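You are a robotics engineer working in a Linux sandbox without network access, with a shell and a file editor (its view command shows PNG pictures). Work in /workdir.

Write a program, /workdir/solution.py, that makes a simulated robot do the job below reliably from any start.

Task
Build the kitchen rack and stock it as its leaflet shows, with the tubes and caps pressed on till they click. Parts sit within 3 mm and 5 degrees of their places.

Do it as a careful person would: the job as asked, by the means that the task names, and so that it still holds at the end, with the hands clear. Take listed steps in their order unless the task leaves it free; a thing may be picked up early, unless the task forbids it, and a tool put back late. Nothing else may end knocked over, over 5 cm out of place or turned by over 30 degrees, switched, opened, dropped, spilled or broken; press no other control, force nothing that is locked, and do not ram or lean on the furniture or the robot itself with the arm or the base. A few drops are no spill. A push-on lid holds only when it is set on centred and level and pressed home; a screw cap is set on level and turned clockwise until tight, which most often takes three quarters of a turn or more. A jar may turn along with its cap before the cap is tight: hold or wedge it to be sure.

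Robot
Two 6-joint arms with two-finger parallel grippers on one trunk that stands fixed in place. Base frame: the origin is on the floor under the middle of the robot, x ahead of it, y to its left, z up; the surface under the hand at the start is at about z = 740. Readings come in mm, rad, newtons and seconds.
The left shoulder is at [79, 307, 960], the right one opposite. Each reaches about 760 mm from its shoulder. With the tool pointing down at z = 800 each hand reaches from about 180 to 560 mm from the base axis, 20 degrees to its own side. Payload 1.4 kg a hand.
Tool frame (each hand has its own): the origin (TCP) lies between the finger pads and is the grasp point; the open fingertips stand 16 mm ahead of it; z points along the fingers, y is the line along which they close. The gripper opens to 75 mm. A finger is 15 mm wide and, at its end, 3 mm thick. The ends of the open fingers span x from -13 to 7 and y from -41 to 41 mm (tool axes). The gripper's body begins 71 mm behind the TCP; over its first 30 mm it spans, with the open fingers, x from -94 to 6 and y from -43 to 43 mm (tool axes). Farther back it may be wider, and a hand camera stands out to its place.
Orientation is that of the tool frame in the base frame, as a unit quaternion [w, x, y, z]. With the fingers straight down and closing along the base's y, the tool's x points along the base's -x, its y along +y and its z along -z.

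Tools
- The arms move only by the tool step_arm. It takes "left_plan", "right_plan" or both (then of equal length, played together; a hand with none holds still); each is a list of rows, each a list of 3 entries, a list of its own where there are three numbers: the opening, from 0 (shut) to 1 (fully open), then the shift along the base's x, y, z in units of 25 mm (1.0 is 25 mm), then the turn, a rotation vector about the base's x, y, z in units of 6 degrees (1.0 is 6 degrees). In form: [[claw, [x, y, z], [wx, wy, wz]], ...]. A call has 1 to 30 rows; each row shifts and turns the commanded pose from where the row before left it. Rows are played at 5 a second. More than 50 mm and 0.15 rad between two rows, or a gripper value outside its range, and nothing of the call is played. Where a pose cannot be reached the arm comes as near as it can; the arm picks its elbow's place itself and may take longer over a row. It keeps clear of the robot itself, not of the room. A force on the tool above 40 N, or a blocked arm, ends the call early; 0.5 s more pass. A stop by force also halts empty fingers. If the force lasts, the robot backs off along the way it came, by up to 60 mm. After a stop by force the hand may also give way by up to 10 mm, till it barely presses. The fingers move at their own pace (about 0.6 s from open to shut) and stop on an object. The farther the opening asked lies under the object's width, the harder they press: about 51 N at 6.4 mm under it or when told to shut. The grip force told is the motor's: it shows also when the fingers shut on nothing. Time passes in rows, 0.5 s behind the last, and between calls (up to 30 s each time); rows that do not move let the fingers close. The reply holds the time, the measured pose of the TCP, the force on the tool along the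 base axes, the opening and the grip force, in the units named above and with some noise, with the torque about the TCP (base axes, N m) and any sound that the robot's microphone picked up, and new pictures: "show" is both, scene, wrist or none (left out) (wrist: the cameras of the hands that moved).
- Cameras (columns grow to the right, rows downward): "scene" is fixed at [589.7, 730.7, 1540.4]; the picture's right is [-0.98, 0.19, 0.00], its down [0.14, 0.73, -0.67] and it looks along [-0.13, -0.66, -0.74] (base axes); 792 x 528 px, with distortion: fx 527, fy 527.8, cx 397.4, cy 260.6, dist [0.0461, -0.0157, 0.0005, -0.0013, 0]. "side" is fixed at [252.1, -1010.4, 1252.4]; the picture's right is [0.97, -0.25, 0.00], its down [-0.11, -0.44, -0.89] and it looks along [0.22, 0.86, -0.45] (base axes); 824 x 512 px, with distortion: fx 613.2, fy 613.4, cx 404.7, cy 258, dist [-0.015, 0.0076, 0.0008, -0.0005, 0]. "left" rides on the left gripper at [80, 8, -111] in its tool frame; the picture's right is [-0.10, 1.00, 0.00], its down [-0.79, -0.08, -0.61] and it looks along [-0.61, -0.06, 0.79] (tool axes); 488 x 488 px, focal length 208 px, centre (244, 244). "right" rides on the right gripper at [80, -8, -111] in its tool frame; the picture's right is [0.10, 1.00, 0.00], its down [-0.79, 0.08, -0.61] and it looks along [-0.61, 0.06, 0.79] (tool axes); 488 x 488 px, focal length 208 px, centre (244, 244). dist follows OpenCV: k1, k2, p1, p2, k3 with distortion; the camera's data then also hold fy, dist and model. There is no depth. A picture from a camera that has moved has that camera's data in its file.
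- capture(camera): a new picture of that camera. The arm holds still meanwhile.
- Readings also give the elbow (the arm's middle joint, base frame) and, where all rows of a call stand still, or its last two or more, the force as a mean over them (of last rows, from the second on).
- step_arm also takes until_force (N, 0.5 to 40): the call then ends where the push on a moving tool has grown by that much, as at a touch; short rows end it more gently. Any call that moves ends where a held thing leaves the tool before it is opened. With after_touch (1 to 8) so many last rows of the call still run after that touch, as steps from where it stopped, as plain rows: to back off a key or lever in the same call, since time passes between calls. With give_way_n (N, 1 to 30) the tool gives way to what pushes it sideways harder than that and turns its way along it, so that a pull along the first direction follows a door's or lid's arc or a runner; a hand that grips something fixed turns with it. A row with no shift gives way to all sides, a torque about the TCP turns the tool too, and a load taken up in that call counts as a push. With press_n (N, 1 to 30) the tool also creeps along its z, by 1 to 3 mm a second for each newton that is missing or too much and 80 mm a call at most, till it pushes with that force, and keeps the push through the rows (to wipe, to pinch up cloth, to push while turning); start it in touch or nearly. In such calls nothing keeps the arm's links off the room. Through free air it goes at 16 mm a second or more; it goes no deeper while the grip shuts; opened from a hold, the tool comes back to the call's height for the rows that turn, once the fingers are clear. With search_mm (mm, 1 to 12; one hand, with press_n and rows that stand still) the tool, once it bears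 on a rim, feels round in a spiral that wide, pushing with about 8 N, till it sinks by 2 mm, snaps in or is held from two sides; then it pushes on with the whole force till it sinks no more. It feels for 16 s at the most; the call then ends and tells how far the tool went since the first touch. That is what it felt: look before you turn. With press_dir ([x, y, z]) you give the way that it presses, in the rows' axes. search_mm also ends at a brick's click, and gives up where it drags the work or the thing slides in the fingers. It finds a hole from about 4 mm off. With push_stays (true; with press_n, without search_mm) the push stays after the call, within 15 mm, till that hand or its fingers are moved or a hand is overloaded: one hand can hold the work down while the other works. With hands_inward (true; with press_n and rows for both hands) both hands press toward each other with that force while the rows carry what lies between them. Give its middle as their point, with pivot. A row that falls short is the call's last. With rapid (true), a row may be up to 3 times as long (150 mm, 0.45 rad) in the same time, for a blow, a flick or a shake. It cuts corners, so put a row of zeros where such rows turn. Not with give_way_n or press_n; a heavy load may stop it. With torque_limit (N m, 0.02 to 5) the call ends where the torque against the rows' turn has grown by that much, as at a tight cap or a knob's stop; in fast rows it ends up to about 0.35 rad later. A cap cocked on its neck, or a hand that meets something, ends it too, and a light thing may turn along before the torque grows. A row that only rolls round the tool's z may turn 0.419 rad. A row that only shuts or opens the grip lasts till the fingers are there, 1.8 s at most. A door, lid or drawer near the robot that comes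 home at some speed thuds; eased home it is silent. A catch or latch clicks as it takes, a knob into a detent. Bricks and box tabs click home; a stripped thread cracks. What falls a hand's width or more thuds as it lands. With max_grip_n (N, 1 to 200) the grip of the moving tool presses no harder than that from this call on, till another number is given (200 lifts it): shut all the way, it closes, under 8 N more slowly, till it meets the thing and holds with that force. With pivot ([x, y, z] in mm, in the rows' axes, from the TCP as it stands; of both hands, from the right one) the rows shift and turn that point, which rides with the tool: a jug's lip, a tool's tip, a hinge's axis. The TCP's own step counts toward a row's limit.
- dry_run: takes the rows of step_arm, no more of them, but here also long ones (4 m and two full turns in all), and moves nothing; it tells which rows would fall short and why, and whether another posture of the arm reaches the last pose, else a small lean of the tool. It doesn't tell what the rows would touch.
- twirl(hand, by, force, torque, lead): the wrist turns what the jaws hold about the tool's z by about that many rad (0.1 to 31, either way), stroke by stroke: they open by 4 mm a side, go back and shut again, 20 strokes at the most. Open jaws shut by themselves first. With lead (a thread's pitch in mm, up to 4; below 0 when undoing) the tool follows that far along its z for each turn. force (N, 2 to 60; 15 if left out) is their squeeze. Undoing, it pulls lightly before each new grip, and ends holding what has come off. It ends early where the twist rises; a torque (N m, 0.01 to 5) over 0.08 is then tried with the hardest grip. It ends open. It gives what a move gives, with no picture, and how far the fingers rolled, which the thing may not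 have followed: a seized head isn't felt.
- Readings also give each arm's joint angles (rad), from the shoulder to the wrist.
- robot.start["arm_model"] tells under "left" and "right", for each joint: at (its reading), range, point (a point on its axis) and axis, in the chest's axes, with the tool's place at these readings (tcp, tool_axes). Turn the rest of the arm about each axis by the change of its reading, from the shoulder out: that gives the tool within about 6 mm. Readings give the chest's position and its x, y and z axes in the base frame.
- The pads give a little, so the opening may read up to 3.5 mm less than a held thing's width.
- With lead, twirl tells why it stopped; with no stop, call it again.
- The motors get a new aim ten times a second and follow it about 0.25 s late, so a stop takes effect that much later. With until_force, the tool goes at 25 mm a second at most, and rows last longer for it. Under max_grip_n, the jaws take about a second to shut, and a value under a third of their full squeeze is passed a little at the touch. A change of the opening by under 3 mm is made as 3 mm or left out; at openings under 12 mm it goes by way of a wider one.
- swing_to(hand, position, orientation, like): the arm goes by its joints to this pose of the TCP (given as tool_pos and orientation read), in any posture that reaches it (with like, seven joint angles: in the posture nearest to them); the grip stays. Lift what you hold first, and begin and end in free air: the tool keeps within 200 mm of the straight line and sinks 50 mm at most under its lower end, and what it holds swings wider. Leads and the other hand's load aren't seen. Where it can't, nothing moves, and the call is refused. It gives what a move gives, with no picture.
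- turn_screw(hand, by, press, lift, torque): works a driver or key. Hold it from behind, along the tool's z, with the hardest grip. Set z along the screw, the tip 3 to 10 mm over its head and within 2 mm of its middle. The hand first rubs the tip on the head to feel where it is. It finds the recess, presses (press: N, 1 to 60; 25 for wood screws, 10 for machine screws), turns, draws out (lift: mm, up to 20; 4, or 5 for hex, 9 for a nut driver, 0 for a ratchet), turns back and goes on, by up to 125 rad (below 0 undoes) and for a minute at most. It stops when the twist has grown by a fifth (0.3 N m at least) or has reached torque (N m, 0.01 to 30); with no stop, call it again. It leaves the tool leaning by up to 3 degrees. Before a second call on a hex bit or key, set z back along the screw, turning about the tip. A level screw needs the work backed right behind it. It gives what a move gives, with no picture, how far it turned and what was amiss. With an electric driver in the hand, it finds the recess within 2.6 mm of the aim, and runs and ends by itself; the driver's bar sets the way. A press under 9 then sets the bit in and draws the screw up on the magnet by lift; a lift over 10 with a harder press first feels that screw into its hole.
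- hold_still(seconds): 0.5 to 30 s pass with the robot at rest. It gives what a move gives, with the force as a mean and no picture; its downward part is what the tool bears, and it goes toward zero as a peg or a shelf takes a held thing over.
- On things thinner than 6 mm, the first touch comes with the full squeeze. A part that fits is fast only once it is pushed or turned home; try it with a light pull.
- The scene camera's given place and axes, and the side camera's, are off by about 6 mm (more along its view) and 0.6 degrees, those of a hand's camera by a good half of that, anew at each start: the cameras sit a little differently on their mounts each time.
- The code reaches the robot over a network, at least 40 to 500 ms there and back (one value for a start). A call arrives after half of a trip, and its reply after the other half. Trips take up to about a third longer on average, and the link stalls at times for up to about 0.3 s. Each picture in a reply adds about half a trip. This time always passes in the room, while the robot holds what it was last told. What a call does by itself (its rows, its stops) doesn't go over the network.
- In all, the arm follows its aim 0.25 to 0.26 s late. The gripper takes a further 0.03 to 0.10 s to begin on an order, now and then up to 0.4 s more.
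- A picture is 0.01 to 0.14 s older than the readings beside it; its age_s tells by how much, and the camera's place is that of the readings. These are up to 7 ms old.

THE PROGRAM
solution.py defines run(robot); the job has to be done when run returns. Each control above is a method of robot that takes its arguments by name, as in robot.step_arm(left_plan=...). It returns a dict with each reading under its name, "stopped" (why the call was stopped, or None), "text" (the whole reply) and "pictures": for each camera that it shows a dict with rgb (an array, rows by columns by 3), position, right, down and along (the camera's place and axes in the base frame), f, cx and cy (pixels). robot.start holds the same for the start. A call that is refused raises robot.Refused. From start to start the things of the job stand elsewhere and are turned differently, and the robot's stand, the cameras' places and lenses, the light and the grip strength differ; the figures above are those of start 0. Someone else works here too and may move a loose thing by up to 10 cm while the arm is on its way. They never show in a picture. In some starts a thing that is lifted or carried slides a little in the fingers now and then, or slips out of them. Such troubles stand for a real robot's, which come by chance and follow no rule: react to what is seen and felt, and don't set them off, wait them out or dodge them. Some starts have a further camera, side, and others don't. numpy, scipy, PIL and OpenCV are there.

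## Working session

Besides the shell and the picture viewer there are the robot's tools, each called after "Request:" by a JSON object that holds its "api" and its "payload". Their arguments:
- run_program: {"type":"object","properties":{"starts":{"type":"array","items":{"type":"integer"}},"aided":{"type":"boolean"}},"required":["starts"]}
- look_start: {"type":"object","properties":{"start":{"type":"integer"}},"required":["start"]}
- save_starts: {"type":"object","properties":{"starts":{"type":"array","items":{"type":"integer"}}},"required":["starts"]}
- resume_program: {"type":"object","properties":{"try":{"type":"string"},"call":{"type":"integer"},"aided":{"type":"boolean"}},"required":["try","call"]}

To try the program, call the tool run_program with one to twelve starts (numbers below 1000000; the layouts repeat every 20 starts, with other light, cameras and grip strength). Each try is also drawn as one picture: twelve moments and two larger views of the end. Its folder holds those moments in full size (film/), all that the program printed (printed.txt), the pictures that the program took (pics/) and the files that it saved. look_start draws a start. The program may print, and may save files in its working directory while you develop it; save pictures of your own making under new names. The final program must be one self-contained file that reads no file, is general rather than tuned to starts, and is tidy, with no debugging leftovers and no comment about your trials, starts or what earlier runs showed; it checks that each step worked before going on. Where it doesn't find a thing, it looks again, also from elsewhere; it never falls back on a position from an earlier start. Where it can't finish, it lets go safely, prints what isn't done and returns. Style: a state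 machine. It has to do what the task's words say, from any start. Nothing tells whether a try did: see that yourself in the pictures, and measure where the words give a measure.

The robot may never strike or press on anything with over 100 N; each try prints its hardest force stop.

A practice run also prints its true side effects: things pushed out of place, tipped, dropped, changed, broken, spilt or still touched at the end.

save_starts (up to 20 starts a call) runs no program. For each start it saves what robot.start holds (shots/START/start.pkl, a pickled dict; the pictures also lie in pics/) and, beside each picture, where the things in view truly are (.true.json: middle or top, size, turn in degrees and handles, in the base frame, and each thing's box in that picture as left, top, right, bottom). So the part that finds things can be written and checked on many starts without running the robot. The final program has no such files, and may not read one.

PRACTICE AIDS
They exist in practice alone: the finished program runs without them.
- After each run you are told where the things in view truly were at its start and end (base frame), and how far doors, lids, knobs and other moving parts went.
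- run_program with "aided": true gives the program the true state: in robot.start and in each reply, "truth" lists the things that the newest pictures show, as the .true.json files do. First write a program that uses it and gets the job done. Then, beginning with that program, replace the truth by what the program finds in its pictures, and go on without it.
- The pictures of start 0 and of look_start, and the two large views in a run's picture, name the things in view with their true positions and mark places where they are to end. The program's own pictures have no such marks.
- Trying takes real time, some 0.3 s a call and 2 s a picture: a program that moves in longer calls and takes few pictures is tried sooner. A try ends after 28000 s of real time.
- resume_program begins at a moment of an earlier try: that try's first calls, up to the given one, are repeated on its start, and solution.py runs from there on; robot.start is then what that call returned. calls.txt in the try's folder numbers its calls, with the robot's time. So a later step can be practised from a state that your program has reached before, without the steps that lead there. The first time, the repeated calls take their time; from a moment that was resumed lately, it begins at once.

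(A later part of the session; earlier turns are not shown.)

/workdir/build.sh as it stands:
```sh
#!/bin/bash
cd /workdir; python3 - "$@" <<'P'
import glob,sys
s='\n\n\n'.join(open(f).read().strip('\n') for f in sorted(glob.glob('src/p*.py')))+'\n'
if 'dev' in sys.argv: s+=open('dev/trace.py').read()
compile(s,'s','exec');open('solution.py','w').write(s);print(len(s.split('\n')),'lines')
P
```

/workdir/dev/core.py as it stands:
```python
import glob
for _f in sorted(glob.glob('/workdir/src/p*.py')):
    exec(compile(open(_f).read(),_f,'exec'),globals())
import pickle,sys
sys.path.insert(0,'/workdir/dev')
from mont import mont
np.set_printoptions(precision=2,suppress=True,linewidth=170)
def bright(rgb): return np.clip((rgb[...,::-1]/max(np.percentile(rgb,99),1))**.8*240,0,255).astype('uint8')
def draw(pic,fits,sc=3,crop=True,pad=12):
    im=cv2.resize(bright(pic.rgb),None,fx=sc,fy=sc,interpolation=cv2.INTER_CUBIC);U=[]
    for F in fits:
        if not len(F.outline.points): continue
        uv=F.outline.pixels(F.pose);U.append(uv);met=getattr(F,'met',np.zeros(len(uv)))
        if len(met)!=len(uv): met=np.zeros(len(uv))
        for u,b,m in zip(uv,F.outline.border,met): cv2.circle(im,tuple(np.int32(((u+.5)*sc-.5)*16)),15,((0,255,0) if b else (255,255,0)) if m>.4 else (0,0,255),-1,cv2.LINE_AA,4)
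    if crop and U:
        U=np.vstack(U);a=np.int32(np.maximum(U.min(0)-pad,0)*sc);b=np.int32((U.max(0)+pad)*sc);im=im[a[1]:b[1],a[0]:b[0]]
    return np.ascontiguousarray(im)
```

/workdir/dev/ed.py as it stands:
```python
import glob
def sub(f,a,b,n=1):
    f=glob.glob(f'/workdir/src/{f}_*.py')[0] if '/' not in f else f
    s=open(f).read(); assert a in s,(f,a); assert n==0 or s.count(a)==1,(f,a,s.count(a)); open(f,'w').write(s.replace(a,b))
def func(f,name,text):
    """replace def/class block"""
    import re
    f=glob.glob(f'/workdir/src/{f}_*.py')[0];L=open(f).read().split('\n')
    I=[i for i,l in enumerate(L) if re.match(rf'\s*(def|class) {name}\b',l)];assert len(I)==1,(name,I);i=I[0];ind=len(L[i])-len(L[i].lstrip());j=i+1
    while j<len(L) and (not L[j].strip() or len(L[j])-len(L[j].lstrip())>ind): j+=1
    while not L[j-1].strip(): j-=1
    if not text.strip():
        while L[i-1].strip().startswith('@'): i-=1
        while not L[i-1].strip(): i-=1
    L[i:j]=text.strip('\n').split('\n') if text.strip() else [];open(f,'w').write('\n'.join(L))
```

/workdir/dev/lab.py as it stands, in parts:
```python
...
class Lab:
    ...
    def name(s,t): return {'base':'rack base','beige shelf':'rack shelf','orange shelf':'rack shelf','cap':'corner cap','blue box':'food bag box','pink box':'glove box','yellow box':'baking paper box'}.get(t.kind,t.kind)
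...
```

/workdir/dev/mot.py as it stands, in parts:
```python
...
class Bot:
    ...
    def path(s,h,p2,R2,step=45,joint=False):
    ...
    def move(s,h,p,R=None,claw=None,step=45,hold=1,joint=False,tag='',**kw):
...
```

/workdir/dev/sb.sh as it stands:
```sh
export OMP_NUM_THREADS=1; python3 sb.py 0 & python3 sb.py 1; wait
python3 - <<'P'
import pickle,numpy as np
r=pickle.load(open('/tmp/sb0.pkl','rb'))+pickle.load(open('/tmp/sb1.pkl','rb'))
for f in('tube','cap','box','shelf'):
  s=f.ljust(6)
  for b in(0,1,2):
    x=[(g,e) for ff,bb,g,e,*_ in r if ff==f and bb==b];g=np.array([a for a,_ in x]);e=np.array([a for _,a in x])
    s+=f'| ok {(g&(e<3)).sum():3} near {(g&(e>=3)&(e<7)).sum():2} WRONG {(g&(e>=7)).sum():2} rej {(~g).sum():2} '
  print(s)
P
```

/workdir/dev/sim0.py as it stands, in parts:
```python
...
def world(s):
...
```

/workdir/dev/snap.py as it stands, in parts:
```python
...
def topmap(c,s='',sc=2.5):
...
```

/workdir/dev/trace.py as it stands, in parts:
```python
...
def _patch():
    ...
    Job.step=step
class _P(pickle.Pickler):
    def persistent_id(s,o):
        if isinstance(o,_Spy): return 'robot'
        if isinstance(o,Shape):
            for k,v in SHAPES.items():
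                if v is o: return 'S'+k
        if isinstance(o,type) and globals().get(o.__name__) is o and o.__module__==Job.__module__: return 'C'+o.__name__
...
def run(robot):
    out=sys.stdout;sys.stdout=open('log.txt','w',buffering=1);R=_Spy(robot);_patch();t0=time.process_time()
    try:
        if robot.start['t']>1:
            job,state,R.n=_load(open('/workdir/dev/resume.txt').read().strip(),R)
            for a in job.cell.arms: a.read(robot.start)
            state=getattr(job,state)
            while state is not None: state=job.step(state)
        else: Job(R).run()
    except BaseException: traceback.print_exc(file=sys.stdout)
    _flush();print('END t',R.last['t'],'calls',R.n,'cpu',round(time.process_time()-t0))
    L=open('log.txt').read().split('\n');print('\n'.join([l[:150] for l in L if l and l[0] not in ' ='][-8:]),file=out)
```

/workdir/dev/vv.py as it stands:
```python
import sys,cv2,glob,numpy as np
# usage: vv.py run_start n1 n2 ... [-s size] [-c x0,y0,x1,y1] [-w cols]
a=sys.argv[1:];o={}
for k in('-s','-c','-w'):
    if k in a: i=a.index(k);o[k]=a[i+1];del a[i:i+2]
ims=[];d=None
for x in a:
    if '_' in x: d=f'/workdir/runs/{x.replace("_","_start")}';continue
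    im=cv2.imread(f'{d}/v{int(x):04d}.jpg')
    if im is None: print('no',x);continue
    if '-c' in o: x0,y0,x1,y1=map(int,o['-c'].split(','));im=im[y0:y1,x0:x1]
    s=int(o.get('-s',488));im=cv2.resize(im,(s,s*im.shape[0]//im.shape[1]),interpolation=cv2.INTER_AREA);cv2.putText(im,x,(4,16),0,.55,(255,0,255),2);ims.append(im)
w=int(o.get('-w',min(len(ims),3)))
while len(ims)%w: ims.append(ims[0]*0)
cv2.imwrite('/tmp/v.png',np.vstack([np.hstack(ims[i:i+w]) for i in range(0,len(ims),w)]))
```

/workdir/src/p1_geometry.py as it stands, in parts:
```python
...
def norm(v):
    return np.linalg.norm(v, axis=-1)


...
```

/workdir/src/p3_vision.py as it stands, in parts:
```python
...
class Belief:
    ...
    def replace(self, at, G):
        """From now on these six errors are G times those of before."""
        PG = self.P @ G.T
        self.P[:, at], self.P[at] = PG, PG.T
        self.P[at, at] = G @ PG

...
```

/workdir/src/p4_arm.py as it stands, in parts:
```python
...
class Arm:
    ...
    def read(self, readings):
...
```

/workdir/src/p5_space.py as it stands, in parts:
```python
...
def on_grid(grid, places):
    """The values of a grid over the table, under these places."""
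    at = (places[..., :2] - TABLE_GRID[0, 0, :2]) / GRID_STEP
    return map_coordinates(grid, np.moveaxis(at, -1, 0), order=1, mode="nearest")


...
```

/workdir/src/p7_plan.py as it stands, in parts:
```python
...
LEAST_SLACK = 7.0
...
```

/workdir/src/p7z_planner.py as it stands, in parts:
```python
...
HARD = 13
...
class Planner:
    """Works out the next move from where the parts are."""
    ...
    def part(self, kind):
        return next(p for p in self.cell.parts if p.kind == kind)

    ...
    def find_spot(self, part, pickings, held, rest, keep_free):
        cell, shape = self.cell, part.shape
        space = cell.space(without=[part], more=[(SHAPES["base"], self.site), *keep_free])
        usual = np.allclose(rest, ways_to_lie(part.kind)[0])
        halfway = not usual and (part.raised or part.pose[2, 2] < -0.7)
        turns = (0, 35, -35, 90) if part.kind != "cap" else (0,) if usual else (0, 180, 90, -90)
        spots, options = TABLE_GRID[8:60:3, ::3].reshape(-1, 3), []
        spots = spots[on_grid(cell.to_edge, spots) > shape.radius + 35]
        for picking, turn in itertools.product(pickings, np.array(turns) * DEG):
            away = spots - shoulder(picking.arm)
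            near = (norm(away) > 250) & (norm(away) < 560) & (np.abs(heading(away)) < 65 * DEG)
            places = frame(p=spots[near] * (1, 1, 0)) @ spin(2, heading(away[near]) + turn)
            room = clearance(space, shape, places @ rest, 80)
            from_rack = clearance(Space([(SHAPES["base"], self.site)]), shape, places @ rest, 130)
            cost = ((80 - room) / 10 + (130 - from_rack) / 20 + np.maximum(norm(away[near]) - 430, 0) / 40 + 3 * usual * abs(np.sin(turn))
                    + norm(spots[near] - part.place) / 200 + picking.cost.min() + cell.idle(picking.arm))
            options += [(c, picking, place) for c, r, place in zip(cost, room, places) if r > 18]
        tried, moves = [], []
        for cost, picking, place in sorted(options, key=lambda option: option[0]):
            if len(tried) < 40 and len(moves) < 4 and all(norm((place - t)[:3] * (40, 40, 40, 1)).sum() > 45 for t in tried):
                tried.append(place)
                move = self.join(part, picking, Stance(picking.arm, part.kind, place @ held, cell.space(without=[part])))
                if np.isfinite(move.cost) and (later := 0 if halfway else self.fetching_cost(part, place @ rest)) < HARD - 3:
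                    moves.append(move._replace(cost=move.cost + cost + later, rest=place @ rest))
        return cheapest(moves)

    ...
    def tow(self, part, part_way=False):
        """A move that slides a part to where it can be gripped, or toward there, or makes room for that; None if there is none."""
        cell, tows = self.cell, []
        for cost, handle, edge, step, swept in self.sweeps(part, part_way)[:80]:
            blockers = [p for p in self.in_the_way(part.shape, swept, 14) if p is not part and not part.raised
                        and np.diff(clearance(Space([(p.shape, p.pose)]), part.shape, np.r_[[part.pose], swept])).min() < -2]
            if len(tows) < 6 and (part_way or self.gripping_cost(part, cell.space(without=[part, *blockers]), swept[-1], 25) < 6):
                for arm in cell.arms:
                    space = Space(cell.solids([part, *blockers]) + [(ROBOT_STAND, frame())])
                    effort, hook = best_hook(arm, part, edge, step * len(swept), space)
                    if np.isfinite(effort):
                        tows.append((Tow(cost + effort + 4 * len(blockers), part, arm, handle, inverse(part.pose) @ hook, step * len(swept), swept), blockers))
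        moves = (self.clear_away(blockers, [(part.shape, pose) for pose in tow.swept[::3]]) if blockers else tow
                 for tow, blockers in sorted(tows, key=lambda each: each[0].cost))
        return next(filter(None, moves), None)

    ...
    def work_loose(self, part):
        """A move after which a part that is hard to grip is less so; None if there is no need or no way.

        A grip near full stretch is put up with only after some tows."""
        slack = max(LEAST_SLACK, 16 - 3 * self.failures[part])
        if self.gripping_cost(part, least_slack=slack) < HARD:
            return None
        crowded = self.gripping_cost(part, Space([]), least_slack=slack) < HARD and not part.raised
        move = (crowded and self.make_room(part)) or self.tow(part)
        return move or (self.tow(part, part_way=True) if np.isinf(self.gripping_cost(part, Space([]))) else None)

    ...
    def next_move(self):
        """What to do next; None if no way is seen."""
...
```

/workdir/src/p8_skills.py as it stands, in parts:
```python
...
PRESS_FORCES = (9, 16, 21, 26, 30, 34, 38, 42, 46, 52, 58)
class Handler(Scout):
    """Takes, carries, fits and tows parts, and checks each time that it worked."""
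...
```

```bash
cd /workdir/dev; grep -n -A9 '^== #497 ' ../runs/032_start70/log.txt | cut -c1-700; grep -n -B8 -A6 'pink box is off' ../runs/032_start63/log.txt | cut -c1-500; grep -c 'off its place' ../runs/03[012]*/log.txt | grep -v ':0'; cat sim0.py
```

```text
320:== #497 t1243.8 fit 
321-    #498 t1244.9 miss [ 0.3 -0.5  4.9] [-0.  -0.1 -0.1] lead [ 2.4 -2.7 -6.2] F[-0.2  0.6  1.3] w54.9 g14.3
322-    #499 t1246.1 miss [ 0.7 -0.8  1.2] [-0.  -0.1 -0.1] lead [ 1.3 -2.2 -5.5] F[-1.9  2.1  0.7] w54.9 g14.6
323-== #499 t1246.1 release 
324-    #500 t1247.5 miss [ 3.  -3.2  3. ] [-0.2 -0.5 -0.1] lead [-0.1  0.5 -7.6] F[-5.   5.4  0.7] w74.9 g0.1
325-release: the blue box is off its place
326-  look #502 l base q0.89 n45 s2.1 [-0.9  1.4  0.6][ 0.1  0.1 -0.1]  | long tub q0.90 n32 s1.3 [ 0.1  0.5 -0.3][ 0.2 -0.1 -0.1]  | long tub q0.53 n21 s0.9 [-0.2  0.   0.1][ 0.1 -0.1  0.1]  | long tub q0.78 n28 s0.6 [ 0.  -0.1  0.3][-0.  -0.1 -0. ]  | long tub q0.77 n29 s0.7 [-0.  -0.1  0.2][-0.   0.2 -0. ]  | blue box q0.96 n72 s1.8 [1.3 1.3 0.4][ 0.  -0.1 -0.2] 
327-== #502 t1250.0 recover 
328-== #504 t1252.4 find_parts 
329-== #504 t1252.4 choose 
422-  look #613 r pink box q0.67 n56 s0.5 [ 0.  -0.1  0. ][-0.1  0.  -0. ] T[2 0 0]y1t0/0 | beige sh q0.90 n40 s0.9 [ 0.3 -0.  -0.3][-0.1 -0.1  0.1] T[ 2  4 -2]y0t0/0 | short tu q0.78 n50 s1.1 [-0.1 -0.1  0.1][-0.1  0.2  0. ] T[ 3  5 -3]t180/180 | short tu q0.85 n37 s1.5 [-0.3 -0.2  0.4][0.1 0.1 0.1] T[-110    7   -2]t180/180
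423-  look #616 r pink box q0.70 n56 s1.3 [ 0.2  0.1 -0.2][0.2 0.1 0. ] T[ 2  0 -1]y1t0/0 | beige sh q0.89 n38 s1.1 [-0.1 -0.2  0.1][-0.  -0.1  0.1] T[ 2  4 -2]y0t0/0 | short tu q0.74 n36 s0.8 [ 0.   0.1 -0.1][-0.  -0.1 -0. ] T[ 3  5 -3]t180/180 | short tu q0.85 n34 s1.1 [-0.2 -0.2  0.1][0.1 0.  0. ] T[-110    7   -2]t180/180
424-== #617 t1206.1 fit 
425-    #618 t1207.5 miss [-0.  -0.1  4.1] [0.  0.2 0. ] lead [ 1.1  0.2 -2.7] F[-1.  -0.6  0.6] w54.8 g13.2
426-    #619 t1209.0 miss [0.2 0.  2.2] [ 0.1 -0.   0. ] lead [ 0.9  0.1 -2.9] F[-0.3 -0.2  1.4] w54.8 g12.8
427-    #620 t1210.4 miss [-0.5 -0.4  0.4] [0.1 0.  0. ] lead [ 1.4  0.5 -2.9] F[ 0.1 -0.2  1.4] w54.8 g13.2
428-== #620 t1210.4 release 
429-    #621 t1212.0 miss [-0.2 -0.2 -0.9] [ 0.2 -0.1  0.1] lead [ 1.   0.6 -1.6] F[ 0.8 -0.2  0.3] w74.7 g0.0
430:release: the pink box is off its place
431-  look #623 r beige sh q0.87 n42 s1.3 [-0.2  0.3 -0.8][ 0.2 -0.1  0. ] T[ 2  4 -2]y0t0/0 | short tu q0.73 n16 s0.4 [ 0.1 -0.1 -0. ][ 0.1  0.  -0. ] T[ 0  4 -2]t0/180 | short tu q0.65 n16 s0.4 [0.1 0.  0.4][ 0.  0. -0.] T[ 2  3 -2]t180/180 | short tu q0.82 n77 s1.4 [-0.3  0.2  0.5][-0.   0.2 -0. ] T[ 3  5 -3]t180/180 | short tu q0.89 n44 s1.2 [-0.2 -0.1  0.3][0.1 0.1 0.1] T[-110    7   -2]t180/180 | pink box q0.80 n78 s2.8 [-5.5  0.5  0.1][ 0.  -0.   0.1] T[ 2  4 -2]y0t0/0
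432-== #623 t1215.1 recover 
433-== #625 t1218.2 find_parts 
434-== #625 t1218.2 choose 
435-== #625 t1218.2 take pink box right cost 6.1 from [ 341.6 -146.3  851.8] to [ 248. -664.  740.] table grip 12 at [ 0.  0. 22.] open 75.0/75.0 z [0.01, 0.42, -0.91] -> z [0.19, -0.38, -0.91] x [-0.42, 0.81, -0.42] slack 142 190
436-  look #627 r pink box q0.77 n86 s0.2 f0.74 v0.95 [-0.2 -0.4 -0.6][-0.1 -0.  -0. ] T[ 2  5 -1]y0t0/0
../runs/030_start41/log.txt:1
../runs/030_start44/log.txt:1
../runs/031_start60/log.txt:1
../runs/032_start63/log.txt:1
../runs/032_start70/log.txt:2
from lab import *
def world(s):
    class R: start=pickle.load(open(f'/workdir/shots/{s}/start.pkl','rb'))
    c=Scout(R);T=truth(s)
    def add(k,P): p=Part(c.belief,k,P,np.ones(6),3);p.sightings=3;c.parts.append(p)
    for t in T:
        if kind_of(t): add(kind_of(t),pose_of(t))
    b=part(c,'base')[0].place;rng=np.random.default_rng(s)
    for k in ('short tube','cap'):
        while 1:
            P=shift(rng.uniform(270,560),b[1]+rng.uniform(-420,0 if k!='cap' else 200))@spin(2,rng.uniform(0,3.14))@ways_to_lie(k)[0]
            if clearance(c.space(),SHAPES[k],P)>20: add(k,P);break
    G=TABLE_GRID;c.bare=1.*((G[...,1]<b[1]+560)&(G[...,1]>-650)&(G[...,0]<b[0]+420)&~((G[...,0]>max(b[0]+200,part(c,'yellow box')[0].place[0]+45))&(abs(G[...,1]-b[1])<215)));c.map_table()
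    for a in c.arms: a.q=a.joints(a.berth)[0]
    return c
def plot(c,site=None,s=''):
    im=np.full((215,350,3),255,'uint8');px=lambda p:np.int32(np.c_[175-p[:,1]/4,(950-p[:,0])/4])
    for t in c.parts:
        H=cv2.convexHull(px(apply(t.pose,t.shape.corners)));cv2.fillConvexPoly(im,H,{'base':(60,160,60),'beige shelf':(170,200,210),'orange shelf':(40,130,240),'cap':(0,120,0),'blue box':(220,120,40),'pink box':(200,120,240),'yellow box':(0,210,230)}.get(t.kind,(90,90,90)))
    cv2.putText(im,str(s),(5,20),0,.6,(0,0,0));cv2.rectangle(im,(0,0),(349,214),(0,0,0));return im
if __name__=='__main__':
  for s in map(int,sys.argv[1:]):
    c=world(s);P=Planner(c);t=time.time();P.choose_site();out=[f'{s}: site {P.site[:2,3]} {heading(P.site[:3,0])/DEG:.0f}']
    def do(m,tag):
        if m is None or not np.isfinite(m.cost): out.append(tag+' FAIL');return False
        if m.tray is None: m.part.local=m.goal
        else: m.part.local=shift(*m.place);m.part.parent=m.tray
        out.append(f'{tag}{m.arm.name[0].upper()}{m.cost:.0f}');return True
    nm=lambda p:p.kind[:2]
    for p in P.in_the_way(SHAPES['base'],P.site[None],18): do(P.put_aside(p),'>'+nm(p))
    do(P.set_base(),'base')
    for p in sorted(P.awkward(),key=lambda p:p.shape.radius):
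        m=P.put_aside(p)
        if m is None and 'box' in p.kind:
            w=P.tow(p)
            if w is None: out.append('TOW FAIL');continue
            for o in P.in_the_way(p.shape,w.swept,14):
                if o is not p: do(P.put_aside(o,[(p.shape,x) for x in w.swept[::3]]),'>>'+nm(o))
            H=p.pose@w.hook;out.append(f'tow{w.arm.name[0].upper()} t{np.degrees(np.arccos(-H[2,2])):.0f} sl{w.arm.joints(H)[1]:.0f} o{w.hook[0,3]:.0f} l{norm(w.way):.0f}');p.local=w.swept[-1]
            if p not in P.awkward(): continue
            m=P.put_aside(p)
        do(m,f'+{nm(p)}({P.checked[p][1]:.0f})')
    cv2.imwrite(f'/tmp/sim{s:02d}.png',plot(c,s=s));out.append('|')
    while P.next_step():
        if not do(P.mount(),''): out.append(P.next_step()[0]);break
    print(*out,f'{time.time()-t:.0f}s',flush=True)
```

```bash
cd /workdir/dev; python3 vv.py 032_70 496 502 -s 700 -w 2
```

```text
(no output)
```

View /tmp/v.png

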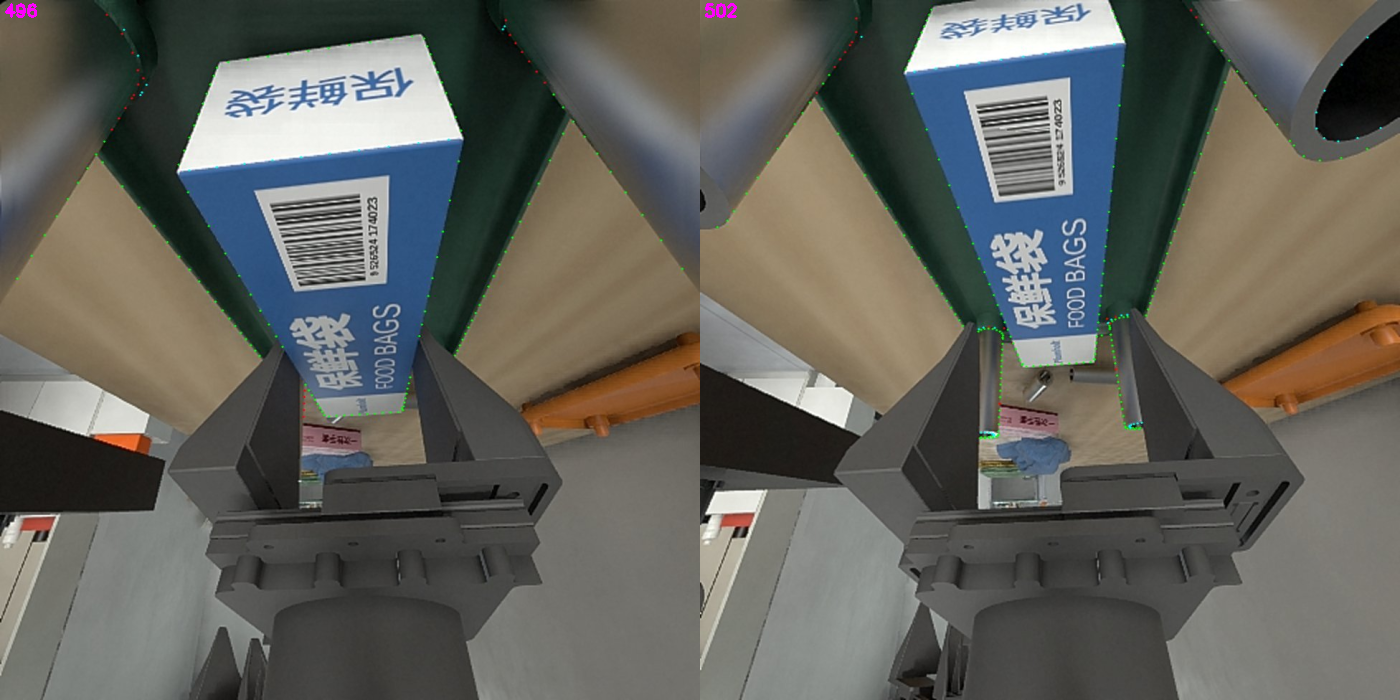

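```bash
cd /workdir/dev; cat > /tmp/l16.py <<E
import sys;sys.path.insert(0,'/workdir/dev')
from sim0 import *
from snap import topmap
import traceback
c=world(16);P=Planner(c);ims=[]
pa=P.put_aside
def spy(part,keep_free=()):
    m=pa(part,keep_free);print('   put_aside',part.kind,len(keep_free),[f.name for f in traceback.extract_stack()[1:-1] if f.name[0]!='<'],m and (part.place,m.rest[:3,3]));return m
P.put_aside=spy
for n in range(9):
    m=P.next_move();print(n,type(m).__name__,m.part.kind,[(p.kind,round(P.checked[p][1])) for p in P.checked if P.checked[p][1]>HARD])
    if isinstance(m,Tow): m.part.local=m.swept[-1]
    elif m.tray is None: m.part.local=m.rest
    ims.append(topmap(c,n,3.5))
cv2.imwrite('/tmp/v.png',np.vstack([np.hstack(ims[3:6]),np.hstack(ims[6:9])]))
E
python3 /tmp/l16.py
```

```text
   put_aside cap 0 ['next_move', 'set_base', 'clear_away'] (array([391., -79., 740.]), array([ 320. , -280. ,  739.8]))
0 Move cap []
   put_aside cap 0 ['next_move', 'set_base', 'clear_away'] (array([356.81, -50.13, 739.8 ]), array([ 296. , -400. ,  739.8]))
1 Move cap []
   put_aside short tube 0 ['next_move', 'set_base', 'clear_away'] (array([330.,   7., 751.]), array([ 272. , -520. ,  750.9]))
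2 Move short tube []
3 Move base []
   put_aside yellow box 7 ['next_move', 'gather', 'work_loose', 'tow', 'clear_away'] None
   put_aside blue box 5 ['next_move', 'gather', 'work_loose', 'tow', 'clear_away'] (array([507., 313., 740.]), array([416., 248., 740.]))Traceback (most recent call last):
  File "/tmp/l16.py", line 11, in <module>
    m=P.next_move();print(n,type(m).__name__,m.part.kind,[(p.kind,round(P.checked[p][1])) for p in P.checked if P.checked[p][1]>HARD])
                                                                  ~~~~~^^^^^^^^^^^^^^^^^
OverflowError: cannot convert float infinity to integer
```

View /tmp/v.png

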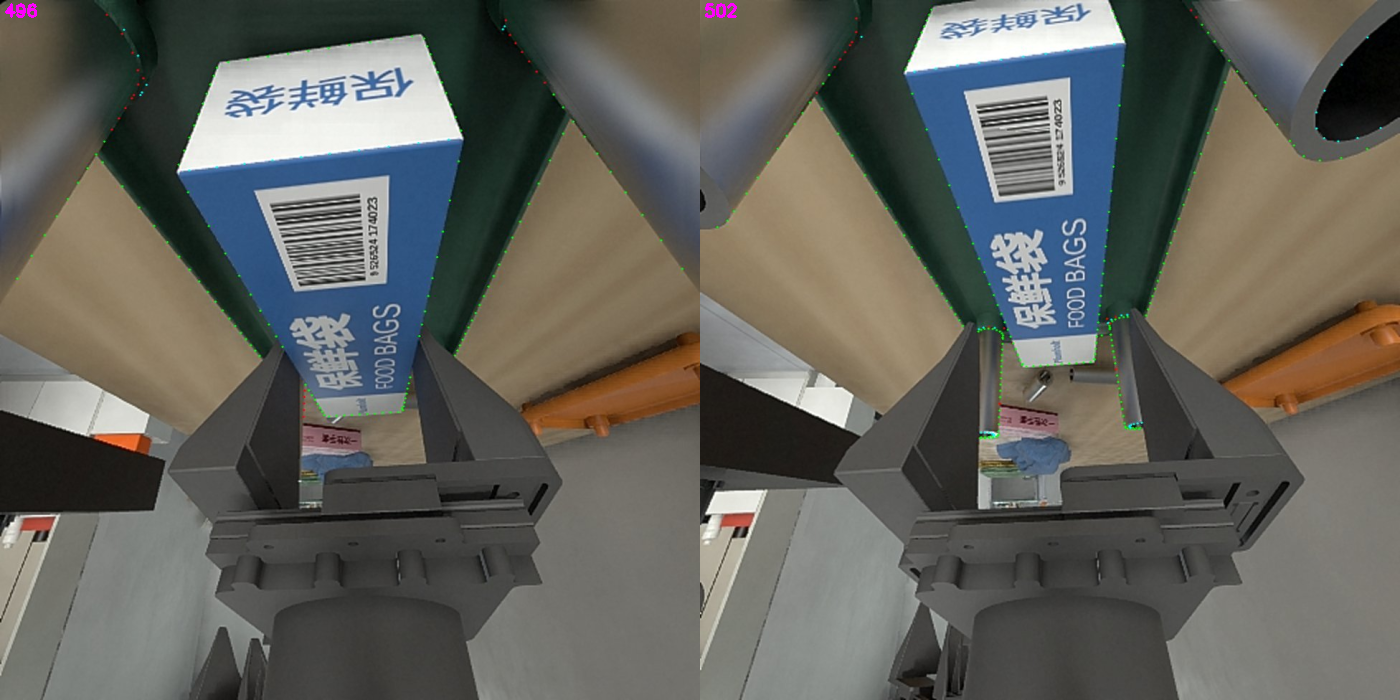

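```bash
cd /workdir/dev; sed -i 's/round(P.checked\[p\]\[1\])/np.round(P.checked[p][1])/' /tmp/l16.py; python3 /tmp/l16.py | cut -c1-200
```

```text
   put_aside cap 0 ['next_move', 'set_base', 'clear_away'] (array([391., -79., 740.]), array([ 320. , -280. ,  739.8]))
0 Move cap []
   put_aside cap 0 ['next_move', 'set_base', 'clear_away'] (array([356.81, -50.13, 739.8 ]), array([ 296. , -400. ,  739.8]))
1 Move cap []
   put_aside short tube 0 ['next_move', 'set_base', 'clear_away'] (array([330.,   7., 751.]), array([ 272. , -520. ,  750.9]))
2 Move short tube []
3 Move base []
   put_aside yellow box 7 ['next_move', 'gather', 'work_loose', 'tow', 'clear_away'] None
   put_aside blue box 5 ['next_move', 'gather', 'work_loose', 'tow', 'clear_away'] (array([507., 313., 740.]), array([416., 248., 740.]))
4 Move blue box [('yellow box', np.float64(inf)), ('long tube', np.float64(inf))]
   put_aside beige shelf 5 ['next_move', 'gather', 'work_loose', 'tow', 'clear_away'] (array([685., 382., 752.]), array([584., 392., 752.]))
5 Move beige shelf [('yellow box', np.float64(inf)), ('long tube', np.float64(inf))]
   put_aside beige shelf 5 ['next_move', 'gather', 'work_loose', 'tow', 'clear_away'] (array([584., 392., 752.]), array([584., 392., 752.]))
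6 Move beige shelf [('yellow box', np.float64(inf)), ('long tube', np.float64(inf))]
   put_aside beige shelf 5 ['next_move', 'gather', 'work_loose', 'tow', 'clear_away'] (array([584., 392., 752.]), array([584., 392., 752.]))
7 Move beige shelf [('yellow box', np.float64(inf)), ('long tube', np.float64(inf))]
   put_aside beige shelf 5 ['next_move', 'gather', 'work_loose', 'tow', 'clear_away'] (array([584., 392., 752.]), array([584., 392., 752.]))
8 Move beige shelf [('yellow box', np.float64(inf)), ('long tube', np.float64(inf))]
```

View /tmp/v.png

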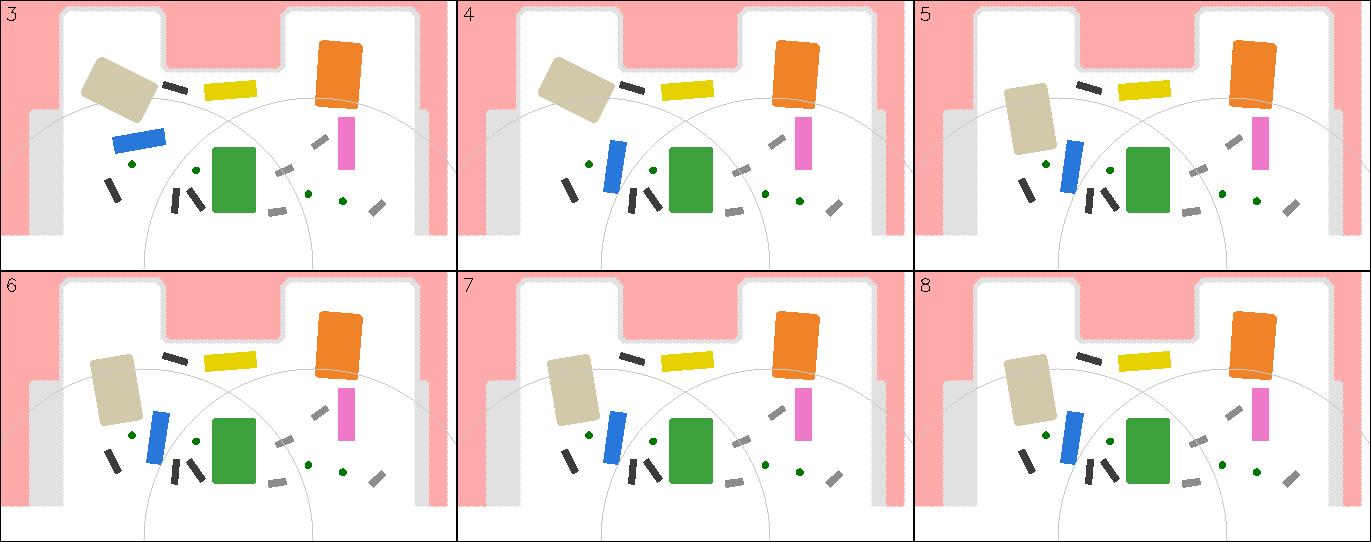

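```bash
cd /workdir/dev; python3 - <<E
import glob,re
R=[]
for f in sorted(glob.glob('../runs/02[6-9]*/log.txt')+glob.glob('../runs/03[012]*/log.txt')):
    L=open(f).read().split('\n')
    for i,l in enumerate(L):
        m=re.match(r'== #(\d+) \S+ take (.*?) (left|right) cost.*slack (\d+) (\d+)',l)
        if m and min(int(m[4]),int(m[5]))<17:
            j=i+1;ev=[]
            while j<len(L) and not re.match(r'== #\d+ \S+ (choose|recover)',L[j]):
                if re.match('[a-z_]+: ',L[j]): ev.append(L[j][:50])
                if '!!' in L[j] and 'stopped' in L[j]: ev.append('STOP')
                j+=1
            R.append((int(m[4]),int(m[5]),m[2],f[8:20],m[1],ev))
for r in sorted(R): print(*r)
E
```

```text
4 57 cap 029_start34/ 349 []
5 99 short tube 026_start23/ 375 []
5 133 pink box 029_start31/ 565 ['take: things have moved around the pink box']
6 101 short tube 029_start26/ 100 ['STOP', 'take: the right hand met something']
6 146 long tube 026_start31/ 94 []
7 85 yellow box 029_start28/ 125 []
7 108 cap 031_start65/ 131 []
7 182 pink box 026_start31/ 637 ['take: things have moved around the pink box']
8 19 long tube 029_start31/ 351 []
8 41 yellow box 032_start70/ 301 ['STOP', 'take: the left arm was stopped on its way']
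8 47 yellow box 032_start70/ 348 ['take: the yellow box is out of reach']
8 66 yellow box 030_start48/ 103 ['STOP', 'fit: the right hand met something']
9 41 yellow box 032_start70/ 216 ['take: the yellow box is out of reach']
9 45 yellow box 031_start58/ 138 []
10 24 orange shelf 030_start42/ 696 []
10 151 yellow box 032_start75/ 195 []
11 59 pink box 026_start31/ 578 ['take: things have moved around the pink box']
11 98 yellow box 029_start33/ 113 []
12 44 yellow box 029_start31/ 178 []
12 54 yellow box 032_start69/ 119 []
12 94 pink box 029_start31/ 558 ['STOP', 'take: the right hand met something']
12 132 pink box 026_start31/ 522 ['take: things have moved around the pink box']
13 51 yellow box 031_start60/ 683 ['release: the yellow box is off its place']
13 84 short tube 029_start33/ 485 []
13 95 long tube 030_start40/ 265 []
13 123 yellow box 026_start28/ 101 []
13 152 orange shelf 030_start52/ 130 []
13 156 pink box 026_start31/ 511 ['take: things have moved around the pink box']
13 166 short tube 029_start34/ 91 []
14 49 short tube 026_start23/ 344 ['take: no free way for the right arm']
14 76 yellow box 032_start68/ 134 []
14 99 long tube 031_start60/ 246 []
14 107 short tube 031_start53/ 478 []
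14 149 yellow box 032_start76/ 125 []
15 77 yellow box 026_start21/ 85 []
15 90 pink box 032_start71/ 142 []
15 91 yellow box 032_start74/ 157 []
15 124 cap 032_start74/ 96 []
15 148 orange shelf 031_start65/ 172 []
15 148 pink box 026_start31/ 501 ['take: things have moved around the pink box']
15 149 pink box 026_start31/ 540 ['take: things have moved around the pink box']
15 150 long tube 029_start33/ 244 []
15 150 orange shelf 029_start32/ 91 []
15 150 orange shelf 032_start72/ 165 []
15 190 long tube 029_start20/ 377 []
16 37 long tube 032_start71/ 321 []
16 38 beige shelf 029_start33/ 313 ['STOP', 'bring: the left arm was stopped on its way']
16 67 yellow box 030_start48/ 134 []
16 128 yellow box 031_start49/ 688 []
16 166 short tube 026_start28/ 53 []
34 9 orange shelf 030_start40/ 540 []
36 12 orange shelf 031_start60/ 508 []
120 16 yellow box 032_start76/ 1176 []
122 14 cap 032_start71/ 716 []
123 16 cap 029_start31/ 822 []
130 16 yellow box 030_start46/ 699 []
173 12 cap 032_start63/ 821 []
```

```bash
cd /workdir/dev; python3 - <<E
from ed import *
sub('p7z','max(LEAST_SLACK, 16 - 3 * self.failures[part])','max(LEAST_SLACK, 12 - 2 * self.failures[part])')
sub('p7z','for pose in tow.swept[::3]]','for pose in tow.swept[::-3]]')
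sub('p7z','''        spots = spots[on_grid(cell.to_edge, spots) > shape.radius + 35]
''','''        elsewhere = norm((spots - part.place)[:, :2]) > 25
        spots = spots[elsewhere & (on_grid(cell.to_edge, spots) > shape.radius + 35)]
''')
E
export OMP_NUM_THREADS=1; (timeout 570 python3 sim1.py 0 0 1 2 3 4 5 6 7 8 9 > /tmp/a.txt 2>&1 &  timeout 570 python3 sim1.py 0 10 11 12 13 14 15 16 17 18 19 > /tmp/b.txt 2>&1; wait); cat /tmp/a.txt /tmp/b.txt | sed -E 's/ [LR][0-9]+(\(h-?[0-9]+\))?//g' | cut -c1-200
```

```text
0/0: site [340. 140.] 90 >loL5 >loR12 >baL1 >shR8 >shR10 TOWyeR(t50 sl29 l80) >blL12 OK 14s
1/0: site [370.  90.] 0 >shR8 >shL6 >loL7 >baL1 TOWyeL(t50 sl47 l80) OK 14s
2/0: site [410.   0.] 90 >shR6 >shR8 >baR1 >caR9 TOWyeL(t50 sl33 l80) OK 13s
3/0: site [340. -40.] 80 >shL5 >shR5 >baL1 >orR11 TOWyeL(t65 sl20 l260) OK 11s
4/0: site [370. -50.] 0 >caR5 >shL9 >shL13 >baR1 >loL11 TOWyeR(t40 sl25 l80) OK 13s
5/0: site [350.   0.] 0 >shR4 >shR7 >loR6 >baL1 TOWcaR(t50 sl42 l30) >caL14 >piR8 TOWyeL(t50 sl44 l80) OK 15s
6/0: site [370.  70.] 0 >piR6 >baL1 TOWyeL(t50 sl34 l80) OK 13s
7/0: site [370.  50.] 0 >shR8 >loR8 >baL1 >shR9 TOWyeL(t50 sl37 l110) OK 13s
8/0: site [370.  20.] 0 >caL6 >shR7 >baL1 >shL11 >shR11 TOWyeL(t40 sl31 l80) >yeR16 >blL9 >beL14 >loL18 OK 16s
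9/0: site [380. -10.] 80 >caR7 >piR6 >baL1 TOWyeL(t40 sl23 l50) OK 14s
10/0: site [ 340. -140.] 90 >shR4 >piR5 >baR1 >shR6 TOWyeL(t50 sl49 l50) OK 13s
11/0: site [370.  80.] 0 >caL5 >shR13 >loR8 >baL1 TOWpiR(t50 sl111 l30) TOWyeL(t50 sl39 l80) OK 16s
12/0: site [370. -40.] 0 >loL5 >baR1 >piR6 TOWyeL(t50 sl20 l80) >beL14 >orR26 OK 14s
13/0: site [370.  70.] 0 >loL4 >baL1 >shR26 TOWyeL(t50 sl41 l80) OK 11s
14/0: site [350. -60.] 80 >loR4 >piR8 >baL1 >shR19 TOWyeR(t50 sl21 l110) OK 11s
15/0: site [450. -60.] 90 >shR6 >baL1 >loR9 >piR6 TOWyeR(t50 sl39 l80) >yeR13 OK 16s
16/0: site [370. -20.] 0 >caR6 >caR6 >shR7 >baL1 >loL31 TOWyeL(t55 sl26 l80) OK 14s
17/0: site [390.   0.] 80 >shR5 >baL1 >caL8 TOWyeL(t50 sl34 l80) OK 13s
18/0: site [370. -10.] 0 >shR6 >loL7 >baR1 TOWyeR(t50 sl22 l80) OK 14s
19/0: site [340.  80.] 90 >shR7 >loL5 >baL1 >caL6 TOWyeL(t50 sl43 l80) OK 13s
```

```bash
cd /workdir/dev; export OMP_NUM_THREADS=1; (timeout 570 python3 sim1.py 100 0 1 2 3 4 5 6 7 8 9 10 11 12 13 14 15 16 17 18 19 > /tmp/a.txt 2>&1 &  timeout 570 python3 sim1.py 200 0 1 2 3 4 5 6 7 8 9 10 11 12 13 14 15 16 17 18 19 > /tmp/b.txt 2>&1; wait); cat /tmp/a.txt /tmp/b.txt | sed -E 's/ [LR][0-9]+(\(h-?[0-9]+\))?//g; s/\(t[^)]*\)//g; s/site \[[^]]*\] -?[0-9]+//' | cut -c1-200
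```

```text
0/100:  >loL5 >loR12 >baL1 >shR8 >shR10 TOWyeR >blL12 *lo[535. 442.] OK 15s
1/101:  >shR8 >shL6 >loL7 >baL1 TOWyeL OK 15s
2/102:  >shR6 >shR8 >baR1 >caR9 TOWyeL *lo[271. 255.] OK 14s
3/103:  >shL5 >shR5 >baL1 >orR11 TOWyeL *lo[417. 352.] OK 12s
4/104:  >caR5 >shL9 >shL13 >baR1 >loL11 TOWyeR *lo[275. 351.] OK 15s
5/105:  >shR4 >shR7 >loR6 >baL1 TOWcaR >caL14 >piR8 TOWyeL OK 16s
6/106:  >piR6 >baL1 TOWyeL *bl[422. 451.] OK 13s
7/107:  >shR8 *lo[311.   6.] >loR7 >baL1 >shR9 TOWyeL OK 14s
8/108:  *ca[316.  13.] >caL6 >shR7 >baL1 >shL11 >shR11 TOWyeL >yeR16 >blL9 >beL14 >loL18 OK 17s
9/109:  >caR7 >piR6 >baL1 TOWyeL *lo[276. 327.] OK 14s
10/110:  >shR4 >piR5 >baR1 >shR6 TOWyeL *lo[391. 312.] OK 12s
11/111:  >caL5 >shR13 >loR8 >baL1 TOWpiR TOWyeL *lo[289. 488.] OK 16s
12/112:  >loL5 >baR1 *pi[623. -94.] >piR10 TOWyeL >beL14 >orR26 OK 14s
13/113:  >loL4 >baL1 >shR26 TOWyeL *lo[300. 377.] OK 13s
14/114:  >loR4 >piR8 *ba[456. -49.] >baL1 >shR19 TOWyeR OK 13s
15/115:  >shR6 >baL1 >loR9 >piR6 TOWyeR >yeR13 *lo[419. 140.] OK 18s
16/116:  >caR6 >caR6 >shR7 *ba[488. -20.] >baL1 >loL31 TOWyeL OK 14s
17/117:  >shR5 *ba[572.  50.] >baR1 >caL8 TOWyeL OK 12s
18/118:  >shR6 >loL7 >baR1 TOWyeR *lo[362. 366.] OK 15s
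19/119:  >shR7 >loL5 >baL1 >caL6 TOWyeL *lo[270. 429.] OK 13s
0/200:  *lo[304. 116.] >loL5 >loR12 >baL1 >shR8 >shR10 TOWyeR >blL12 OK 14s
1/201:  >shR8 >shL6 >loL7 >baL1 TOWyeL OK 15s
2/202:  >shR6 >shR8 *ba[531.  -5.] >baR1 >caR9 TOWyeL OK 13s
3/203:  >shL5 >shR5 >baL1 >orR11 TOWyeL OK 12s
4/204:  >caR5 >shL9 >shL13 >baR1 >loL11 TOWyeR *bl[537. 122.] OK 14s
5/205:  >shR4 >shR7 >loR6 >baL1 TOWcaR >caL14 >piR8 TOWyeL OK 16s
6/206:  >piR6 >baL1 TOWyeL *bl[441. 494.] OK 13s
7/207:  >shR8 *lo[398.  86.] >loR10 >baL1 >shR9 TOWyeL OK 14s
8/208:  >caL6 >shR7 >baL1 >shL11 >shR11 TOWyeL >yeR16 >blL9 >beL14 *lo[303. 134.] >loL10 OK 16s
9/209:  >caR7 >piR6 >baL1 TOWyeL *be[753. 513.] OK 14s
10/210:  >shR4 >piR5 >baR1 *sh[ 435. -340.] TOWyeL OK 12s
11/211:  >caL5 >shR13 *lo[254.   3.] >loR7 >baL1 TOWpiR TOWyeL OK 15s
12/212:  *lo[273. 103.] >baR1 >piR6 TOWyeL >beL14 >orR26 OK 15s
13/213:  >loL4 >baL1 *sh[ 613. -191.] TOWyeL OK 13s
14/214:  *lo[328.  41.] >loR4 >piR8 >baL1 >shR19 TOWyeR OK 13s
15/215:  >shR6 >baL1 >loR9 >piR6 TOWyeR >yeR13 *sh[ 449. -414.] OK 18s
16/216:  >caR6 >caR6 >shR7 >baL1 >loL31 TOWyeL *sh[ 264. -594.] OK 15s
17/217:  >shR5 >baL1 >caL8 TOWyeL *sh[ 356. -317.] OK 13s
18/218:  >shR6 >loL7 >baR1 TOWyeR *bl[403. 315.] OK 15s
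19/219:  >shR7 >loL5 *ba[576. 137.] >baL1 >caL6 TOWyeL OK 12s
```

```bash
cd /workdir/dev; python3 - <<E
s=open('trace.py').read()
s=s.replace('''class _P(pickle.Pickler):''','''def _deaf():
    import re
    start=int(re.findall(r'start(\\\\d+)',os.getcwd())[-1]) if 'start' in os.getcwd() else -1
    print('  cwd',os.getcwd(),start)
    if os.environ.get('X') or start not in _DEAF: return
    po,cl,isf=Handler.press_on,Handler.clicked,Handler.is_fast;n=collections.Counter();full=PRESS_FORCES
    def press_on(s,move):
        global PRESS_FORCES
        n[move.part.kind]+=1;k=n[move.part.kind];s.deaf=k in(1,4);PRESS_FORCES=(5,) if k==2 else full
        r=po(s,move);print('  DEAFTEST',move.part.kind,k,'heard',cl(s),'says',r);return r
    Handler.press_on=press_on;Handler.clicked=lambda s:cl(s) and not s.deaf
_DEAF=(85,86)
class _P(pickle.Pickler):''').replace('_patch();t0','_patch();_deaf();t0')
open('trace.py','w').write(s)
E
grep -n "findall" trace.py; head -3 ../runs/032_start70/printed.txt; ls ../runs/032_start70 | grep -v '^[svc][0-9k]'; cd ..; ./build.sh dev; df -h /workdir | tail -1; du -sh runs
```

```text
82:    start=int(re.findall(r'start(\d+)',os.getcwd())[-1]) if 'start' in os.getcwd() else -1
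take: the yellow box is out of reach
take: the left arm was stopped on its way
take: the yellow box is out of reach
calls.txt
film
film.png
log.txt
pics
printed.txt
solution.py
2661 lines
/dev/vda        252G   58G   24G  72% /
57G	runs
```

```bash
cd /workdir/runs; du -sh 032_start70/pics 032_start70/film; du -ch 032_start70/s*.pkl | tail -1; du -ch 032_start70/ck*.pkl | tail -1; du -ch 032_start70/v*.jpg | tail -1; ls | sed 's/_.*//' | uniq -c | tr '\n' ' '; grep -o "0[0-9][0-9]_[0-9]*" ../dev/sb.sh ../dev/sb*.py | sort -u | tr '\n' ' '
```

```text
82M	032_start70/pics
2.8M	032_start70/film
306M	total
155M	total
29M	total
      1 002       1 003       1 004       3 005       1 006       1 007       1 008       1 009       1 010       1 011       1 012       2 013       1 014       1 015       1 016       1 017       6 018       8 019       4 020       2 021       4 022       4 023       2 024       1 025       4 026       6 027       1 028       8 029      10 030       8 031      12 032       1 033       1 034 
```

```bash
cd /workdir/runs; for d in 0[012][0-9]_start*; do find $d -maxdepth 1 \( -name 's[0-9]*.pkl' -o -name 'ck[0-9]*.pkl' -o -name 'v[0-9]*.jpg' \) -delete; done; for d in 03[01]_start*; do find $d -maxdepth 1 -name 'ck[0-9]*.pkl' -delete; done; df -h /workdir | tail -1; du -sh .; cd ../dev; python3 - <<E
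s=open('trace.py').read()
a=s.index("    import re\n    start=");b=s.index("    po,cl,isf=")
s=s[:a]+"    if not _DEAF: return\n"+s[b:]
s=s.replace('_DEAF=(85,86)','_DEAF=True')
open('trace.py','w').write(s)
E
cd ..; ./build.sh dev
```

```text
/dev/vda        252G   43G   39G  53% /
41G	.
2658 lines
```

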